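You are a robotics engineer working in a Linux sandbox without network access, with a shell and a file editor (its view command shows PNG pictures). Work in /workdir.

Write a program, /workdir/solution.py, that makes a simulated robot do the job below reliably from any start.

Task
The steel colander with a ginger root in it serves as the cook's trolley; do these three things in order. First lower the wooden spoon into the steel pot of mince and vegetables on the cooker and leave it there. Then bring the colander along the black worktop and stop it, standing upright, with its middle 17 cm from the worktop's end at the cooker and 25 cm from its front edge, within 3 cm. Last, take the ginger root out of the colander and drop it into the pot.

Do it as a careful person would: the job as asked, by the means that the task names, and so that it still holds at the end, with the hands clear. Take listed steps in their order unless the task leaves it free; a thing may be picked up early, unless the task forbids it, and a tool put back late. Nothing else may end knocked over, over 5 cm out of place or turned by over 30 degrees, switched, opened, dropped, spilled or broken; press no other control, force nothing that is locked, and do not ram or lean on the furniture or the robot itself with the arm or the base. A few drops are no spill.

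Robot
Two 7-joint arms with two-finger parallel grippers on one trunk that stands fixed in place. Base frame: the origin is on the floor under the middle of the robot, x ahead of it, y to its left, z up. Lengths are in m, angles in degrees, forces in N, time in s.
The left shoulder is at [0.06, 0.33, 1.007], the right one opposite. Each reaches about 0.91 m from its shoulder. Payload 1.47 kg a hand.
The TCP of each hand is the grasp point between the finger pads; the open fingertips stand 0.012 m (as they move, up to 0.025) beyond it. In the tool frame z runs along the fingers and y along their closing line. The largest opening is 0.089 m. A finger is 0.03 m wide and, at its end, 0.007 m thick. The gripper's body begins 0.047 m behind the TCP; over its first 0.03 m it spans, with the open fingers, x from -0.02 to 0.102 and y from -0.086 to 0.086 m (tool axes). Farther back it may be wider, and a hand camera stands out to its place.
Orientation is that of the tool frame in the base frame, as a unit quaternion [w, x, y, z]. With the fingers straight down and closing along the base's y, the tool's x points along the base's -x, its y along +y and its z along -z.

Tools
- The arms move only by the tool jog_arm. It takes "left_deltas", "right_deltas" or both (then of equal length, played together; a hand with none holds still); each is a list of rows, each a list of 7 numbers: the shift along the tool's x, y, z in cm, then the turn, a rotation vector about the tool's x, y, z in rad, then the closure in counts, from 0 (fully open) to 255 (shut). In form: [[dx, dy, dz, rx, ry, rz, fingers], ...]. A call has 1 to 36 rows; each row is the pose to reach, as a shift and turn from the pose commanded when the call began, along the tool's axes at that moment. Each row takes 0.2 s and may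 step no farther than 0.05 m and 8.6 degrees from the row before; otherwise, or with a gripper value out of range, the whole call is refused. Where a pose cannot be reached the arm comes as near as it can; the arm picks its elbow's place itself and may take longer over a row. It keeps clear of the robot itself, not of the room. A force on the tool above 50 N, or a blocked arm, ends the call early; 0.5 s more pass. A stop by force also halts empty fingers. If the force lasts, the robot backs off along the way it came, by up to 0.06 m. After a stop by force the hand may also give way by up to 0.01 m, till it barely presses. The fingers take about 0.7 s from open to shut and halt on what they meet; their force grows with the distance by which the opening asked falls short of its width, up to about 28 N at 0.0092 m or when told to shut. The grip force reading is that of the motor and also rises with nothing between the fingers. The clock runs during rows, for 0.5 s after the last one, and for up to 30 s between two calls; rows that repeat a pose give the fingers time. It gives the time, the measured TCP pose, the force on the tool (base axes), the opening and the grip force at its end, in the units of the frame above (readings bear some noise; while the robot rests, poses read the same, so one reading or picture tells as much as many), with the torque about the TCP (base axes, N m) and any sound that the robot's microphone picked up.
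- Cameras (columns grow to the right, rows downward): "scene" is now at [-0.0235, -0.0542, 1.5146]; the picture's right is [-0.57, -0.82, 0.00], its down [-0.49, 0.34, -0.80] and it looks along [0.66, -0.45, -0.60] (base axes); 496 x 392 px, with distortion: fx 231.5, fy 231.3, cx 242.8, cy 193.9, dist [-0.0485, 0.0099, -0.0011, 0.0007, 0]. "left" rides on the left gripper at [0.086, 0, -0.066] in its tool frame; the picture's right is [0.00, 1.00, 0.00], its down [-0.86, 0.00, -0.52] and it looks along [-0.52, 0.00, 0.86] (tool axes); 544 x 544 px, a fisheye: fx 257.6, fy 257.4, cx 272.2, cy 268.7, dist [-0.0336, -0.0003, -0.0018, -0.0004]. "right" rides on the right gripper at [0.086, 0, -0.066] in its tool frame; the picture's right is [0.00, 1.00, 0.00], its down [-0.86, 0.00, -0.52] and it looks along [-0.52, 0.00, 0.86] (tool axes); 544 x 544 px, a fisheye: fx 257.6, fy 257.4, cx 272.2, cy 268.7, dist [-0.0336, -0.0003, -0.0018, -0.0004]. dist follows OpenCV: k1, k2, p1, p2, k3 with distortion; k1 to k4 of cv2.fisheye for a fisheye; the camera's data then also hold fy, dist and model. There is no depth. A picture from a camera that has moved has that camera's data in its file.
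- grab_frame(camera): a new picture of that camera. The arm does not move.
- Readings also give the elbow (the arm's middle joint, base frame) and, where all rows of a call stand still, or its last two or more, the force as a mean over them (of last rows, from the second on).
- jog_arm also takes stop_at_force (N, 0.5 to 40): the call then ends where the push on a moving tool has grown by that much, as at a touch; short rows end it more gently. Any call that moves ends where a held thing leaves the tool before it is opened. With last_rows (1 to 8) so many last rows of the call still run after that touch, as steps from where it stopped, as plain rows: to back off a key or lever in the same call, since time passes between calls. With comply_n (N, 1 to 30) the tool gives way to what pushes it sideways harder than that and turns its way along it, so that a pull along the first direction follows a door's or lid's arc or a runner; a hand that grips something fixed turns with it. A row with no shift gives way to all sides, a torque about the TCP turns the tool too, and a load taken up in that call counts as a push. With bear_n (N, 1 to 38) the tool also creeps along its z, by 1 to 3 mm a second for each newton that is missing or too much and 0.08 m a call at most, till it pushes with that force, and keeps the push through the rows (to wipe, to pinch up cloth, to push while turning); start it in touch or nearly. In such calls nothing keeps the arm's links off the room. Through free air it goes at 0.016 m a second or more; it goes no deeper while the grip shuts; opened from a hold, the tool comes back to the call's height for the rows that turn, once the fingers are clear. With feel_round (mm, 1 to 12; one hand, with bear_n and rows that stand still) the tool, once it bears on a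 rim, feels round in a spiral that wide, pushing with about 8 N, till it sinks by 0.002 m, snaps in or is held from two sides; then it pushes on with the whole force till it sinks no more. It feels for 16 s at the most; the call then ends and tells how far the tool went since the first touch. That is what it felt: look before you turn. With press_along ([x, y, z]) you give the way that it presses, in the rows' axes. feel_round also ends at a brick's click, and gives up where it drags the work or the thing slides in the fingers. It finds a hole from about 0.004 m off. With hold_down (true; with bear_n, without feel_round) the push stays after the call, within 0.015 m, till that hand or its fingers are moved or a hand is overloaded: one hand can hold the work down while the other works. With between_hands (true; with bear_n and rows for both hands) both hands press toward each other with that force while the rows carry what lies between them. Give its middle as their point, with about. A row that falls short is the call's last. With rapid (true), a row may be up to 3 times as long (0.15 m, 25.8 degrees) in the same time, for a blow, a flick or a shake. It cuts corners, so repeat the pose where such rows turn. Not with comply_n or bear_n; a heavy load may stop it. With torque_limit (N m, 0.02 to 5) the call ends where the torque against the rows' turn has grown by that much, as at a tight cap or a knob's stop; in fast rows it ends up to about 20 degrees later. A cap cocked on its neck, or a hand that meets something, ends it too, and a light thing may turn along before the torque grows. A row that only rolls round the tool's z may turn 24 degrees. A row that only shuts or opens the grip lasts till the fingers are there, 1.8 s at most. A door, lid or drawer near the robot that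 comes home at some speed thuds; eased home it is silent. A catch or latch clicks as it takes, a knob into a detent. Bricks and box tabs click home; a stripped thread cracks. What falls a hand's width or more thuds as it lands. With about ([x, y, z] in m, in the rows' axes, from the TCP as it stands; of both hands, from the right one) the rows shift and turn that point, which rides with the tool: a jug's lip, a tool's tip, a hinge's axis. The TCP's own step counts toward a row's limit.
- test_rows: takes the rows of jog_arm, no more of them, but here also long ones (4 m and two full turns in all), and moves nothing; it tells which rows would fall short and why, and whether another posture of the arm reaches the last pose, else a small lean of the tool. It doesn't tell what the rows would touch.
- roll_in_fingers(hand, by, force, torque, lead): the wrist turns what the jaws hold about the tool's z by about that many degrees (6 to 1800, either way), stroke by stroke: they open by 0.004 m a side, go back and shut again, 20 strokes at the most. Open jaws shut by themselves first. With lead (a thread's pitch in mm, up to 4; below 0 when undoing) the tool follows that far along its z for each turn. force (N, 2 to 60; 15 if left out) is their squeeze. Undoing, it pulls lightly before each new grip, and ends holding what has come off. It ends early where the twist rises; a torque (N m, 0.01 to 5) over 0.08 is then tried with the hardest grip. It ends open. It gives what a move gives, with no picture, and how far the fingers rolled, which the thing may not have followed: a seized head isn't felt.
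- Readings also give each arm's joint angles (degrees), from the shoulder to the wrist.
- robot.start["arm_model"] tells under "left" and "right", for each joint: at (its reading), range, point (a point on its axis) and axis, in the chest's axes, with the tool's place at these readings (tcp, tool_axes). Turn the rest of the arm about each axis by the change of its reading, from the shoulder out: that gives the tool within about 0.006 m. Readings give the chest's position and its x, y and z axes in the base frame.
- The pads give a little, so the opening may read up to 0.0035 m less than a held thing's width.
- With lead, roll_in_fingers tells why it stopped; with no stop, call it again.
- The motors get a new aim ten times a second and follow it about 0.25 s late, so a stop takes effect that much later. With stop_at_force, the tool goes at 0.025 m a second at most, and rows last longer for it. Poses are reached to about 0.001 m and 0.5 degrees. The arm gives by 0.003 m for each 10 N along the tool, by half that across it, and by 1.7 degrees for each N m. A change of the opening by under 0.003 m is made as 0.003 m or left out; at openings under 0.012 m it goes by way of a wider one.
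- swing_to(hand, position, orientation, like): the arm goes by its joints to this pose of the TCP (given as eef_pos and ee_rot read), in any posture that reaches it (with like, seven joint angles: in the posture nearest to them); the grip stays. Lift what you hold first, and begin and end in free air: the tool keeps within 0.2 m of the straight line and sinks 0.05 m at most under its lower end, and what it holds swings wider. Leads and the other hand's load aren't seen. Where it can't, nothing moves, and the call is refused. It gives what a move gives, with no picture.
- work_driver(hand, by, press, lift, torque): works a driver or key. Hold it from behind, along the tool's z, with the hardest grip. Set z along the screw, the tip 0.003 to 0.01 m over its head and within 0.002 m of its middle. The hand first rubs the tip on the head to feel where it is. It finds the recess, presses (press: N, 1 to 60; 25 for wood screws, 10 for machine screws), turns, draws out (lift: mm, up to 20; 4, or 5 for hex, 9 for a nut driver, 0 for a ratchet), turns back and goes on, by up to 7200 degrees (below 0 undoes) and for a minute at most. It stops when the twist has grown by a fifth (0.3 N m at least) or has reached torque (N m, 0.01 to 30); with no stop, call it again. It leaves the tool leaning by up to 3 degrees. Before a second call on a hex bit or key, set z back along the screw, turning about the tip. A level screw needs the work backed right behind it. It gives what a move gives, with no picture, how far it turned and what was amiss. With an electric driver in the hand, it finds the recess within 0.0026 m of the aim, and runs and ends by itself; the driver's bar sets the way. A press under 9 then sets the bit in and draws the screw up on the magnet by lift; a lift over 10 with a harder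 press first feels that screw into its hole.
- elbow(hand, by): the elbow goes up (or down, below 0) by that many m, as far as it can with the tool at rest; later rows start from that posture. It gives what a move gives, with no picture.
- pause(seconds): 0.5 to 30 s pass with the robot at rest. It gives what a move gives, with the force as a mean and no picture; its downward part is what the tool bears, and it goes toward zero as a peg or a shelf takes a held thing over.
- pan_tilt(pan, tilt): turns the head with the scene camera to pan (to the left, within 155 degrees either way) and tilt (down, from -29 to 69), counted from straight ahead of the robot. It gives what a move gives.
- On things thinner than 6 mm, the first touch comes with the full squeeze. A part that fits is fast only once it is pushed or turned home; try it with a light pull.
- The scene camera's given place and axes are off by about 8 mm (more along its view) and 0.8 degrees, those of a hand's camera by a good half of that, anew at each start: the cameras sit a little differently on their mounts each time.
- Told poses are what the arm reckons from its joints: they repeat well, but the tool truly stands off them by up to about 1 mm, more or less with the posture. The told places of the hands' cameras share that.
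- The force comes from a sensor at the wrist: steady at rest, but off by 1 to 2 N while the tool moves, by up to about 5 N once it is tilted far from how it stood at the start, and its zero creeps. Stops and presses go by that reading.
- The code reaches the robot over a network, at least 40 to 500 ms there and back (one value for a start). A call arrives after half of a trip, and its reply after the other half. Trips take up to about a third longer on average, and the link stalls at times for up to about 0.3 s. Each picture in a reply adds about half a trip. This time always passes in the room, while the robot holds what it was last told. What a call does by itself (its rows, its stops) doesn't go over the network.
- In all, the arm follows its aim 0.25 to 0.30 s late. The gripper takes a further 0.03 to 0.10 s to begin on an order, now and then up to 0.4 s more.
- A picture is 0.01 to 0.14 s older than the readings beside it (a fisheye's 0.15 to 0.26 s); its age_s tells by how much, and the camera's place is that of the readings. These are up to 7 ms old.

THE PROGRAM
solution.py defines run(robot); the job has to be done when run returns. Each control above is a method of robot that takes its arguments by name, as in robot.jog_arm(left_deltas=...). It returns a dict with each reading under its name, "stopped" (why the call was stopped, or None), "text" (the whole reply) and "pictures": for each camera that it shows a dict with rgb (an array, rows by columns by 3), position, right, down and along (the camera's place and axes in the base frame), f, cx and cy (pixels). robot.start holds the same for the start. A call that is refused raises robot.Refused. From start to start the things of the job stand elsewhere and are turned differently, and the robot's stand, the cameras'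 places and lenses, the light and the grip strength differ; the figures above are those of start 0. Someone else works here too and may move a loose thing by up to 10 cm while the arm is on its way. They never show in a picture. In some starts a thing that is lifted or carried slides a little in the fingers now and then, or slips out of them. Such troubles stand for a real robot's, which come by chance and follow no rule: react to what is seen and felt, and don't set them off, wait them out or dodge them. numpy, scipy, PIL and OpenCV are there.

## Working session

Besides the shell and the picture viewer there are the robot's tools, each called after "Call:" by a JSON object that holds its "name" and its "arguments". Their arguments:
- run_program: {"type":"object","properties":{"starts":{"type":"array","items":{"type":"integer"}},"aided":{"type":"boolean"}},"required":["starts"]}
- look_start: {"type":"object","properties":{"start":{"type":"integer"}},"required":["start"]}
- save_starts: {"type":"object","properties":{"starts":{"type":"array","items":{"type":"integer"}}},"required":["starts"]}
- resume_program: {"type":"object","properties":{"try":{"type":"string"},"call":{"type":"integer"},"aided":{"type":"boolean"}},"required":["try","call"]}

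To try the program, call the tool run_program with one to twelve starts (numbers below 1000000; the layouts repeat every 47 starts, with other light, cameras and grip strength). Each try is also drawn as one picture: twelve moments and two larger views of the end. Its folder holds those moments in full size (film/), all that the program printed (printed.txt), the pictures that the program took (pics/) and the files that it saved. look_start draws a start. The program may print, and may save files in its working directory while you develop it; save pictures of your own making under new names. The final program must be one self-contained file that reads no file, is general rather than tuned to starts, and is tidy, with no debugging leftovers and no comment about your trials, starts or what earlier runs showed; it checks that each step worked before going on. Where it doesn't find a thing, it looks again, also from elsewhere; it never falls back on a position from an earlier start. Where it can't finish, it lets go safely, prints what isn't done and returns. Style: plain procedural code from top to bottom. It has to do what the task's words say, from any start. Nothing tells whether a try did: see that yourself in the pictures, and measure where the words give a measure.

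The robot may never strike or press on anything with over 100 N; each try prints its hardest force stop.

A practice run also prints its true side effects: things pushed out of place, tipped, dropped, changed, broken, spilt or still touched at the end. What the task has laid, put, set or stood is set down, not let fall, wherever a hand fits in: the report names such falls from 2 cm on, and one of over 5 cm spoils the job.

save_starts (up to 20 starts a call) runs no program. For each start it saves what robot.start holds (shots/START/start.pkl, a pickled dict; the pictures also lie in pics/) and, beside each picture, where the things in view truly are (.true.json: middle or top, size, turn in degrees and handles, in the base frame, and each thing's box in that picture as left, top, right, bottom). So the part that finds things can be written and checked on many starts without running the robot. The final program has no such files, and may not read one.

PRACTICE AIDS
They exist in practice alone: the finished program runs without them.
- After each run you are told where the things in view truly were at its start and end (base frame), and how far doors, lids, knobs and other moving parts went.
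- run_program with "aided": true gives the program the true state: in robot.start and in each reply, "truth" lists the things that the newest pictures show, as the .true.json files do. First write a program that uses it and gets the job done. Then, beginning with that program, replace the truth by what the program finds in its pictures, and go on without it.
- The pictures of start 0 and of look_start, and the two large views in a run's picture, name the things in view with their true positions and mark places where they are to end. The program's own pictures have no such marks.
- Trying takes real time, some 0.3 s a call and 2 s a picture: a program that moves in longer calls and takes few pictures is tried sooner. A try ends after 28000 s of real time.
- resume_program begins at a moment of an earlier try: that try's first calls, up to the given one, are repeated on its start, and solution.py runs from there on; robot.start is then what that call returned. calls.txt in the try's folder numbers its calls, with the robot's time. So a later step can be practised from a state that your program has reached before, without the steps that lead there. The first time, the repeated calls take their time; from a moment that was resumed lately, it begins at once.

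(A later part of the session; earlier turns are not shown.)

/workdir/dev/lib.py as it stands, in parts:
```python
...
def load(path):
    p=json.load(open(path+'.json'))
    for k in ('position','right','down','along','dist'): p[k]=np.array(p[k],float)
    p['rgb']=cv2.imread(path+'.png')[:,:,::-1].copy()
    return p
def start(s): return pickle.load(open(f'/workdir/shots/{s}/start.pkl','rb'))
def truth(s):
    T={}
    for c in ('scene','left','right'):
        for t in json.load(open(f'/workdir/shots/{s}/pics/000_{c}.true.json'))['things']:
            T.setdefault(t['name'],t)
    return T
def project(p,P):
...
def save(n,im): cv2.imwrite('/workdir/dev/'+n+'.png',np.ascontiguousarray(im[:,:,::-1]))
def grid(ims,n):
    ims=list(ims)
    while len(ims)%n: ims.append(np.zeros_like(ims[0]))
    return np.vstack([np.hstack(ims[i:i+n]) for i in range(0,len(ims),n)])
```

View /workdir/dev/v.png

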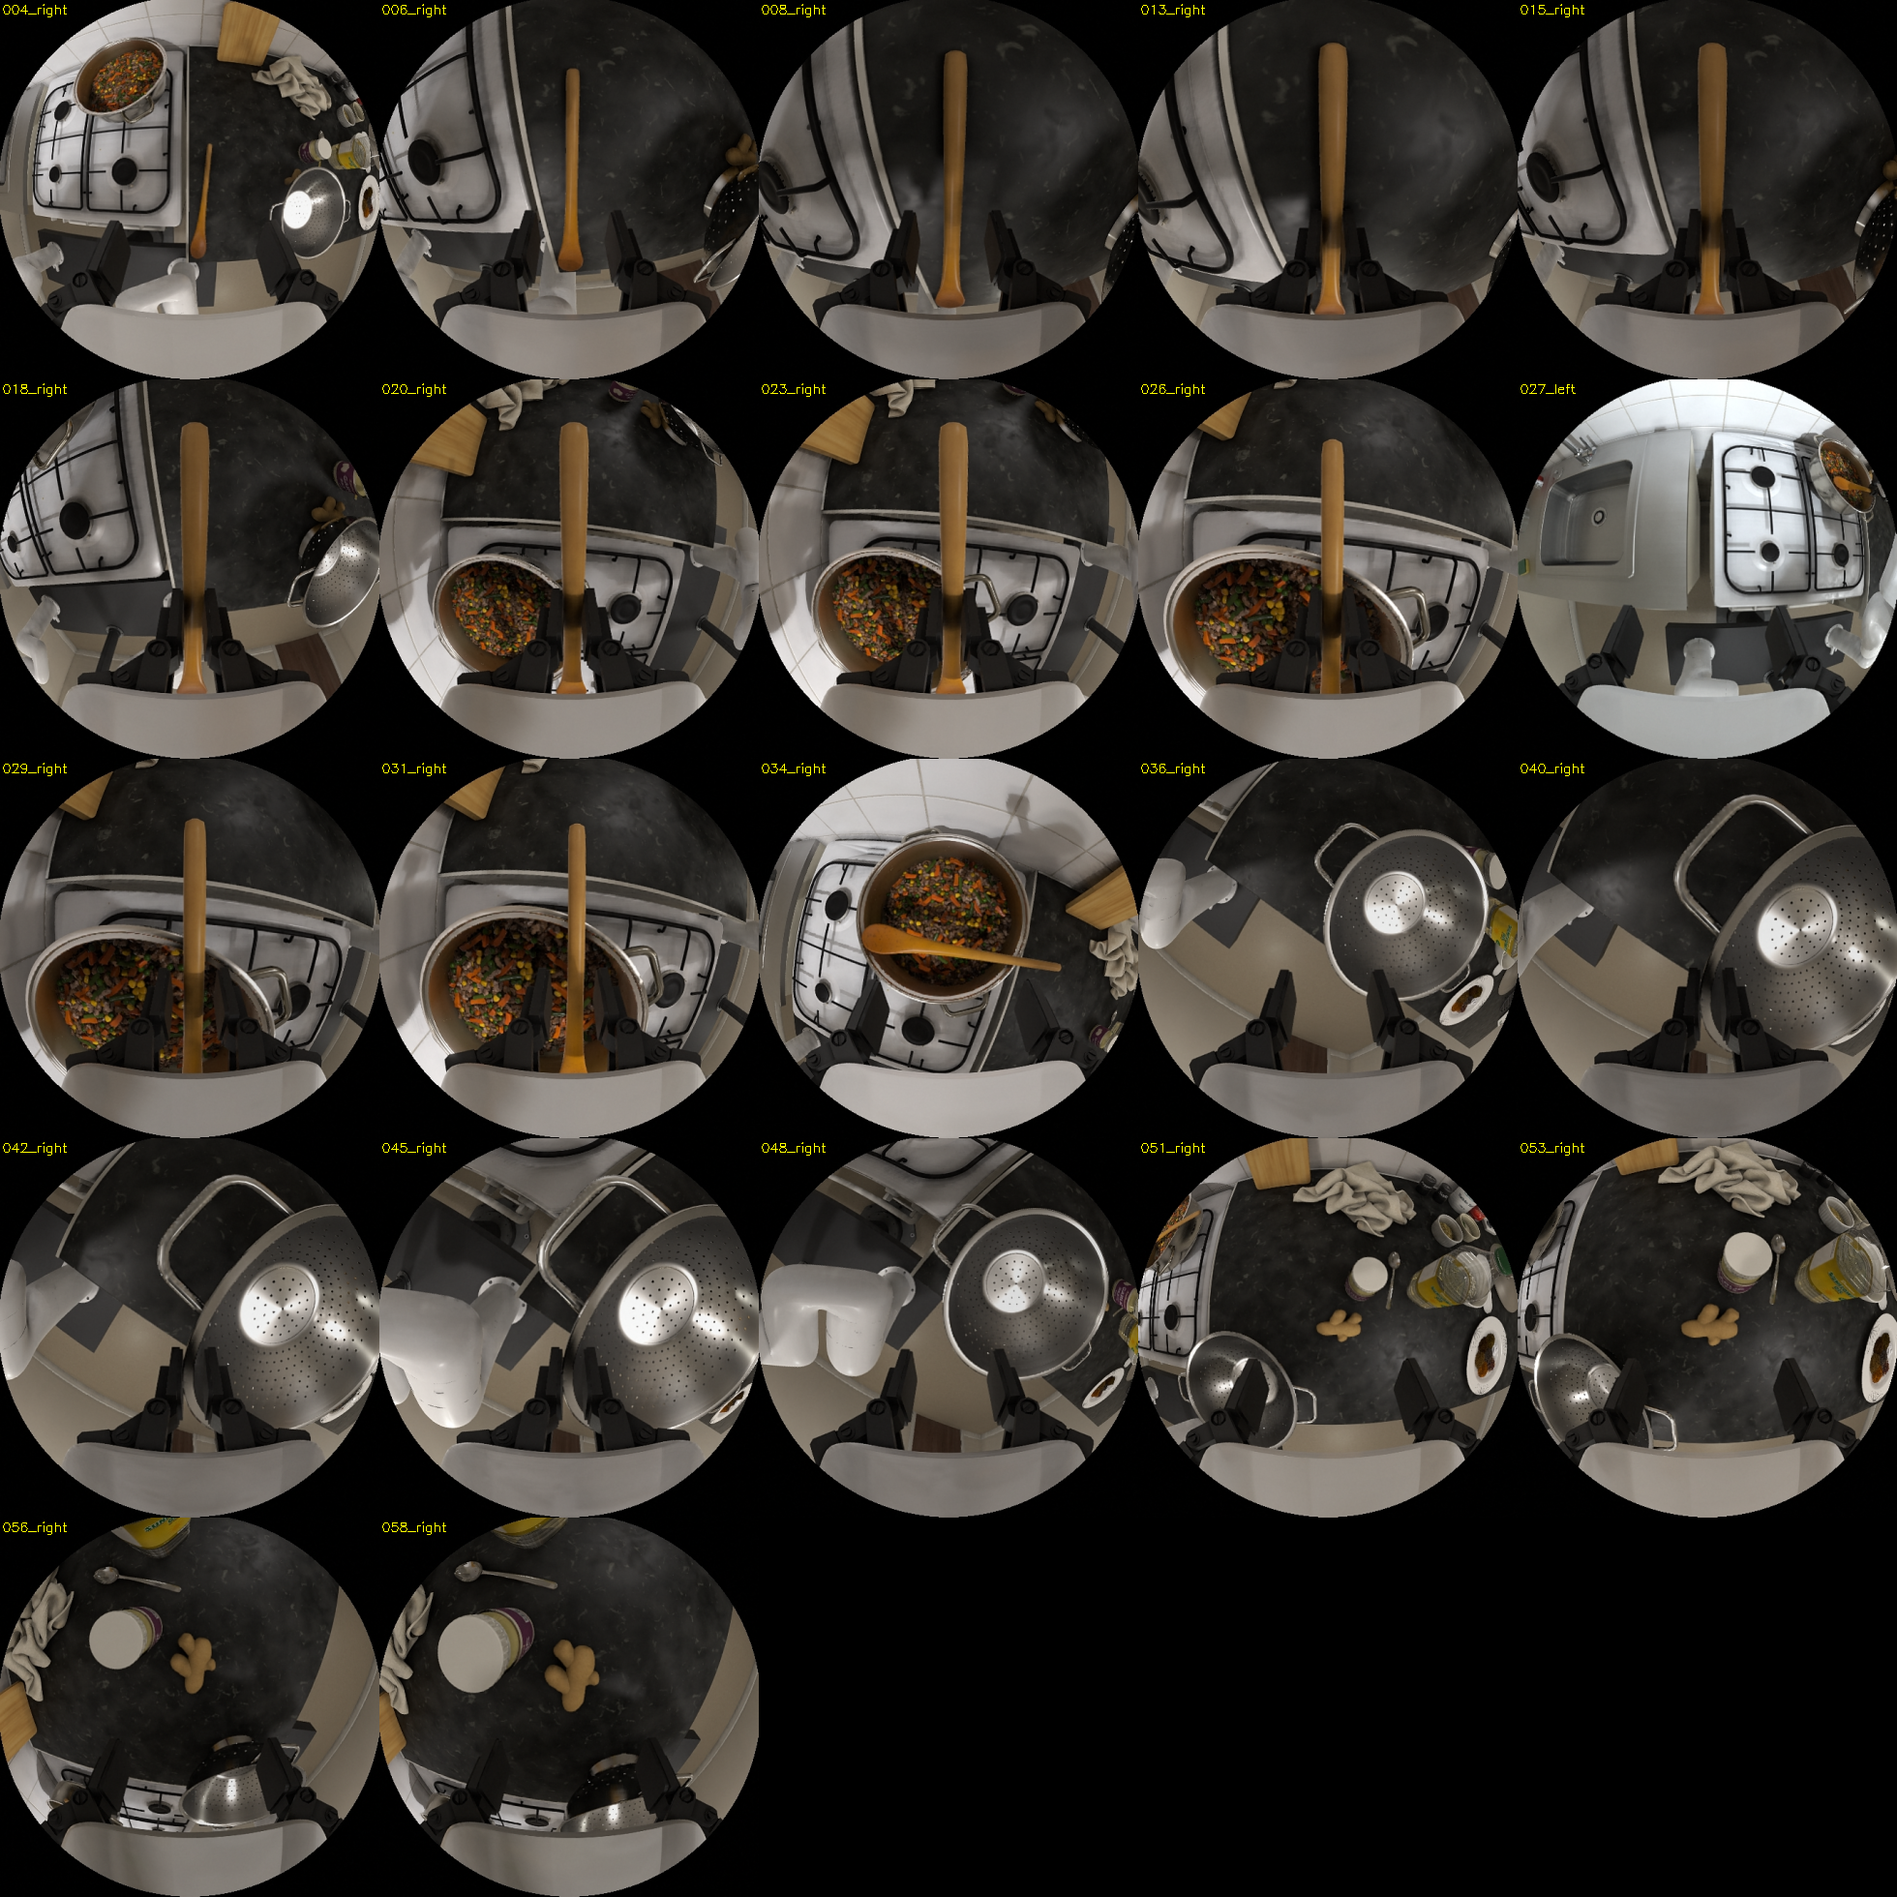

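```bash
cd /workdir/dev; cat >> lib.py <<'E'
def plane(p,o,u,v,ur,vr,res,gamma=0.7,step=.02):
    a=np.arange(*ur,res); b=np.arange(vr[1],vr[0],-res)
    A,B=np.meshgrid(a,b)
    P=np.array(o)+A[...,None]*np.array(u)+B[...,None]*np.array(v)
    uv=project(p,P).astype(np.float32)
    im=cv2.remap(p['rgb'],uv[...,0],uv[...,1],cv2.INTER_CUBIC)
    im=(255*(im/255.)**gamma).astype(np.uint8)
    for t in np.arange(np.ceil(ur[0]/step)*step,ur[1],step):
        x=min(im.shape[1]-1,int(round((t-ur[0])/res))); im[::6,x]=(255,0,0); cv2.putText(im,f'{t*100:.0f}',(x,12),0,0.35,(255,255,0),1)
    for t in np.arange(np.ceil(vr[0]/step)*step,vr[1],step):
        y=min(im.shape[0]-1,int(round((vr[1]-t)/res))); im[y,::6]=(255,0,0); cv2.putText(im,f'{t*100:.0f}',(0,y),0,0.35,(255,255,0),1)
    return im
E
python - <<'E'
from lib import *
R='/workdir/runs/007_start0/pics/'
X,Y=[1,0,0],[0,1,0]
ims=[plane(load(R+'053_right'),[0.42,-0.68,0.934],X,Y,(-.13,.13),(-.13,.13),.0005),
plane(load(R+'058_right'),[0.42,-0.68,0.934],X,Y,(-.13,.13),(-.13,.13),.0005),
plane(load('/workdir/runs/006_start0/pics/013_right'),[0.355,-0.393,0.926],[-np.cos(np.radians(174)),-np.sin(np.radians(174)),0],[np.sin(np.radians(174)),-np.cos(np.radians(174)),0],(-.182,.182),(-.182,.182),.0007),
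plane(load('/workdir/runs/006_start0/pics/019_right'),[0.704,-0.163,1.045],X,Y,(-.208,.208),(-.208,.208),.0008),
plane(load(R+'004_right'),[0.18,-0.35,0.92],X,Y,(-.1,.42),(-.42,.1),.001,step=.05),
plane(load(R+'051_right'),[0.18,-0.35,0.92],X,Y,(-.1,.42),(-.42,.1),.001,step=.05),
]
save('v',grid([i[:519,:519] for i in ims],3))
E
```

```text
(no output)
```

View /workdir/dev/v.png

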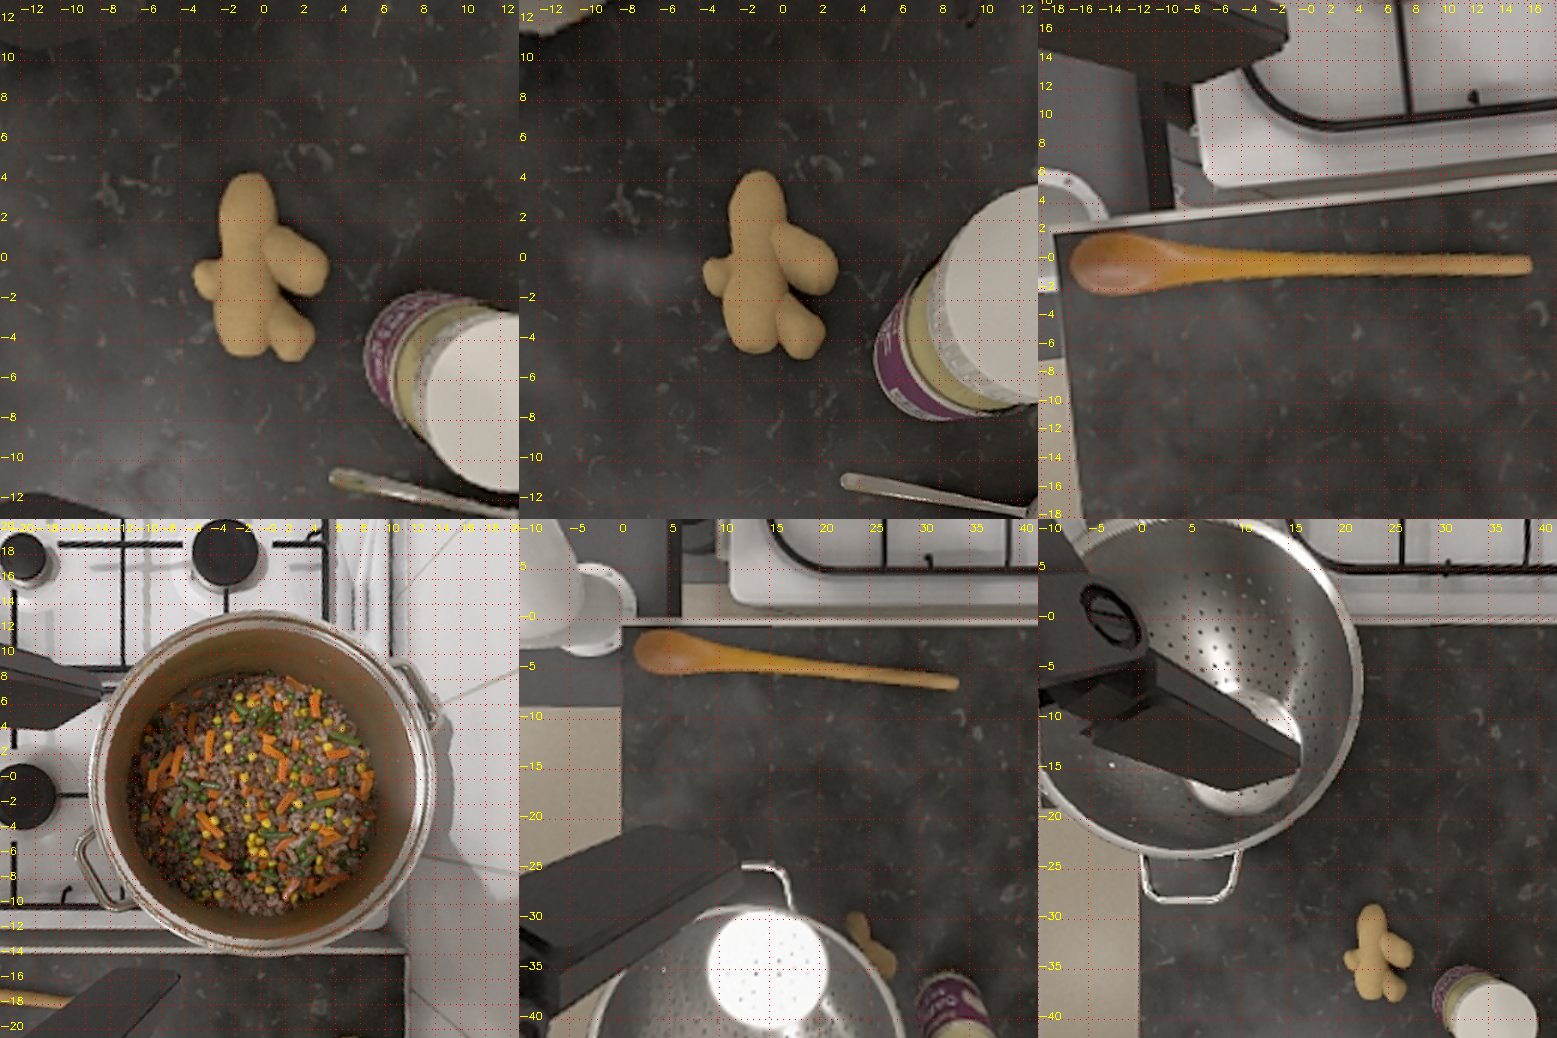

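```bash
cd /workdir/dev; python - <<'E'
from lib import *
def samp(p,P):
    uv=project(p,P).astype(np.float32).reshape(1,-1,2)
    return cv2.remap(p['rgb'],uv[...,0],uv[...,1],cv2.INTER_LINEAR)[0].astype(float)
for s in range(0,47,2):
    d=start(s);T=truth(s);p=d['pictures']['right']
    sp=T['wooden spoon'];a=np.radians(sp['yaw']);e=np.array([np.cos(a),np.sin(a),0])
    c=np.array(sp['centre'])
    w=np.median(samp(p,c+np.linspace(.0,.14,20)[:,None]*e),0)
    K=np.array(T['colander']['centre']);K[2]=.92
    g=np.stack(np.meshgrid(np.linspace(-.1,.2,20),np.linspace(.17,.3,20),[0]),-1).reshape(-1,3)
    t=samp(p,K+g); tm=np.median(t,0)
    body=np.median(p['rgb'][470:510,200:340].reshape(-1,3),0)
    im=p['rgb'][::2,::2].reshape(-1,3).astype(float); v=im.max(1); sat=1-im.min(1)/np.maximum(v,1)
    b=im[(v>np.percentile(v,70))&(v<250)]; wb=np.median(b/b[:,1:2],0)
    f=lambda x:np.round(x/x[1],2)[[0,2]]
    print(s,'spoon',w.round(),f(w),'top',tm.round(),f(tm),np.percentile(t[:,1],[5,85]).round(),'body',body,f(body),'bright',f(wb),np.percentile(v,97))
E
python - <<'E'
import numpy as np
from scipy.spatial.transform import Rotation as Rot
def tool(yaw, lean=0, roll=0):
    return Rot.from_euler('ZYX', [yaw, -lean, roll], degrees=True).as_matrix() @ np.diag([1., -1, -1])
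def d(p,R):
    v=np.array(p)-0.247*R[:,2]-[0.06,-0.33,1.007]; h=v@R[:,2]; return np.hypot(h,np.sqrt(v@v-h*h)-0.076)
print(d([0.6056,-0.2875,1.189],tool(-110,23)),d([0.6322,-0.272,1.1558],tool(-110,23)),d([0.6595,-0.2571,1.0669],tool(-110,23)),d([0.663,-0.2446,1.0978],tool(-110,23)))
E
```

```text
0 spoon [134.  81.  14.] [1.65 0.17] top [31. 29. 25.] [1.07 0.86] [20. 41.] body [192. 186. 178.] [1.03 0.96] bright [1.04 0.96] 198.0
2 spoon [124.  76.  14.] [1.64 0.19] top [32. 30. 25.] [1.07 0.83] [22. 43.] body [165. 158. 149.] [1.04 0.94] bright [1.05 0.93] 186.0
4 spoon [126.  75.  11.] [1.69 0.15] top [31. 28. 21.] [1.11 0.75] [17. 45.] body [163. 154. 146.] [1.06 0.95] bright [1.06 0.94] 175.0
6 spoon [106.  64.  11.] [1.68 0.17] top [30. 28. 24.] [1.07 0.86] [19. 35.] body [168. 163. 156.] [1.03 0.96] bright [1.03 0.96] 173.0
8 spoon [164. 101.  22.] [1.62 0.22] top [42. 38. 30.] [1.12 0.79] [28. 49.] body [214. 201. 183.] [1.06 0.91] bright [1.07 0.91] 226.0
10 spoon [152.  84.  18.] [1.81 0.21] top [38. 32. 25.] [1.19 0.78] [23. 48.] body [217. 192. 173.] [1.13 0.9 ] bright [1.13 0.9 ] 223.0
12 spoon [116.  70.  13.] [1.65 0.18] top [30. 28. 23.] [1.07 0.82] [20. 36.] body [166. 159. 154.] [1.04 0.97] bright [1.04 0.97] 184.0
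14 spoon [156. 105.  20.] [1.49 0.19] top [38. 39. 34.] [0.97 0.88] [28. 54.] body [182. 187. 184.] [0.97 0.98] bright [0.98 0.98] 208.0
16 spoon [138.  84.  14.] [1.66 0.17] top [37. 35. 30.] [1.06 0.86] [24. 48.] body [173. 165. 159.] [1.05 0.96] bright [1.05 0.96] 185.0
18 spoon [150.  90.  17.] [1.67 0.19] top [37. 33. 28.] [1.12 0.85] [25. 44.] body [197. 186. 175.] [1.06 0.94] bright [1.07 0.94] 209.0
20 spoon [153.  96.  14.] [1.6  0.15] top [38. 36. 31.] [1.06 0.86] [24. 48.] body [181. 177. 168.] [1.02 0.95] bright [1.03 0.94] 187.0
22 spoon [142.  84.  16.] [1.67 0.19] top [35. 32. 28.] [1.09 0.88] [22. 38.] body [183. 172. 164.] [1.06 0.95] bright [1.06 0.95] 214.0
24 spoon [157.  91.  19.] [1.73 0.21] top [41. 38. 32.] [1.08 0.84] [27. 51.] body [193. 181. 174.] [1.07 0.96] bright [1.07 0.96] 216.0
26 spoon [104.  60.  13.] [1.74 0.22] top [30. 26. 22.] [1.15 0.85] [20. 33.] body [158. 146. 136.] [1.08 0.93] bright [1.08 0.92] 194.0
28 spoon [109.  64.   9.] [1.7  0.14] top [29. 25. 22.] [1.16 0.88] [19. 34.] body [172. 161. 153.] [1.07 0.95] bright [1.07 0.95] 191.0
30 spoon [161. 102.  24.] [1.58 0.24] top [42. 41. 38.] [1.02 0.93] [31. 49.] body [211.  211.  210.5] [1. 1.] bright [1. 1.] 219.0
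32 spoon [122.  74.  14.] [1.65 0.19] top [39. 35. 29.] [1.11 0.83] [23. 48.] body [186. 174. 168.] [1.07 0.97] bright [1.06 0.96] 213.0
34 spoon [95. 60. 16.] [1.6  0.28] top [28. 27. 24.] [1.04 0.89] [19. 33.] body [157. 156. 152.] [1.01 0.97] bright [1.01 0.97] 190.0
36 spoon [154. 100.  20.] [1.53 0.2 ] top [38. 39. 36.] [0.97 0.92] [27. 49.] body [184. 188. 185.] [0.98 0.98] bright [0.98 0.98] 224.0
38 spoon [132.  80.  12.] [1.65 0.15] top [31. 30. 24.] [1.03 0.8 ] [21. 50.] body [169. 166. 156.] [1.02 0.94] bright [1.02 0.94] 177.0
40 spoon [118.  70.  10.] [1.69 0.14] top [32. 30. 24.] [1.07 0.8 ] [20. 40.] body [157.5 152.  140. ] [1.04 0.92] bright [1.04 0.92] 193.0
42 spoon [108.  67.  12.] [1.61 0.19] top [30. 29. 24.] [1.03 0.83] [18. 45.] body [143. 139. 131.] [1.03 0.94] bright [1.03 0.96] 198.0
44 spoon [114.  65.  18.] [1.75 0.28] top [40. 37. 30.] [1.08 0.81] [26. 55.] body [182. 168. 150.] [1.08 0.89] bright [1.09 0.9 ] 235.0
46 spoon [68. 40. 10.] [1.69 0.25] top [39. 35. 28.] [1.11 0.8 ] [23. 44.] body [201. 184. 168.] [1.09 0.91] bright [1.09 0.91] 226.0
0.6688305956381982 0.6728384476510623 0.6528616667609382 0.6736240839859666
```

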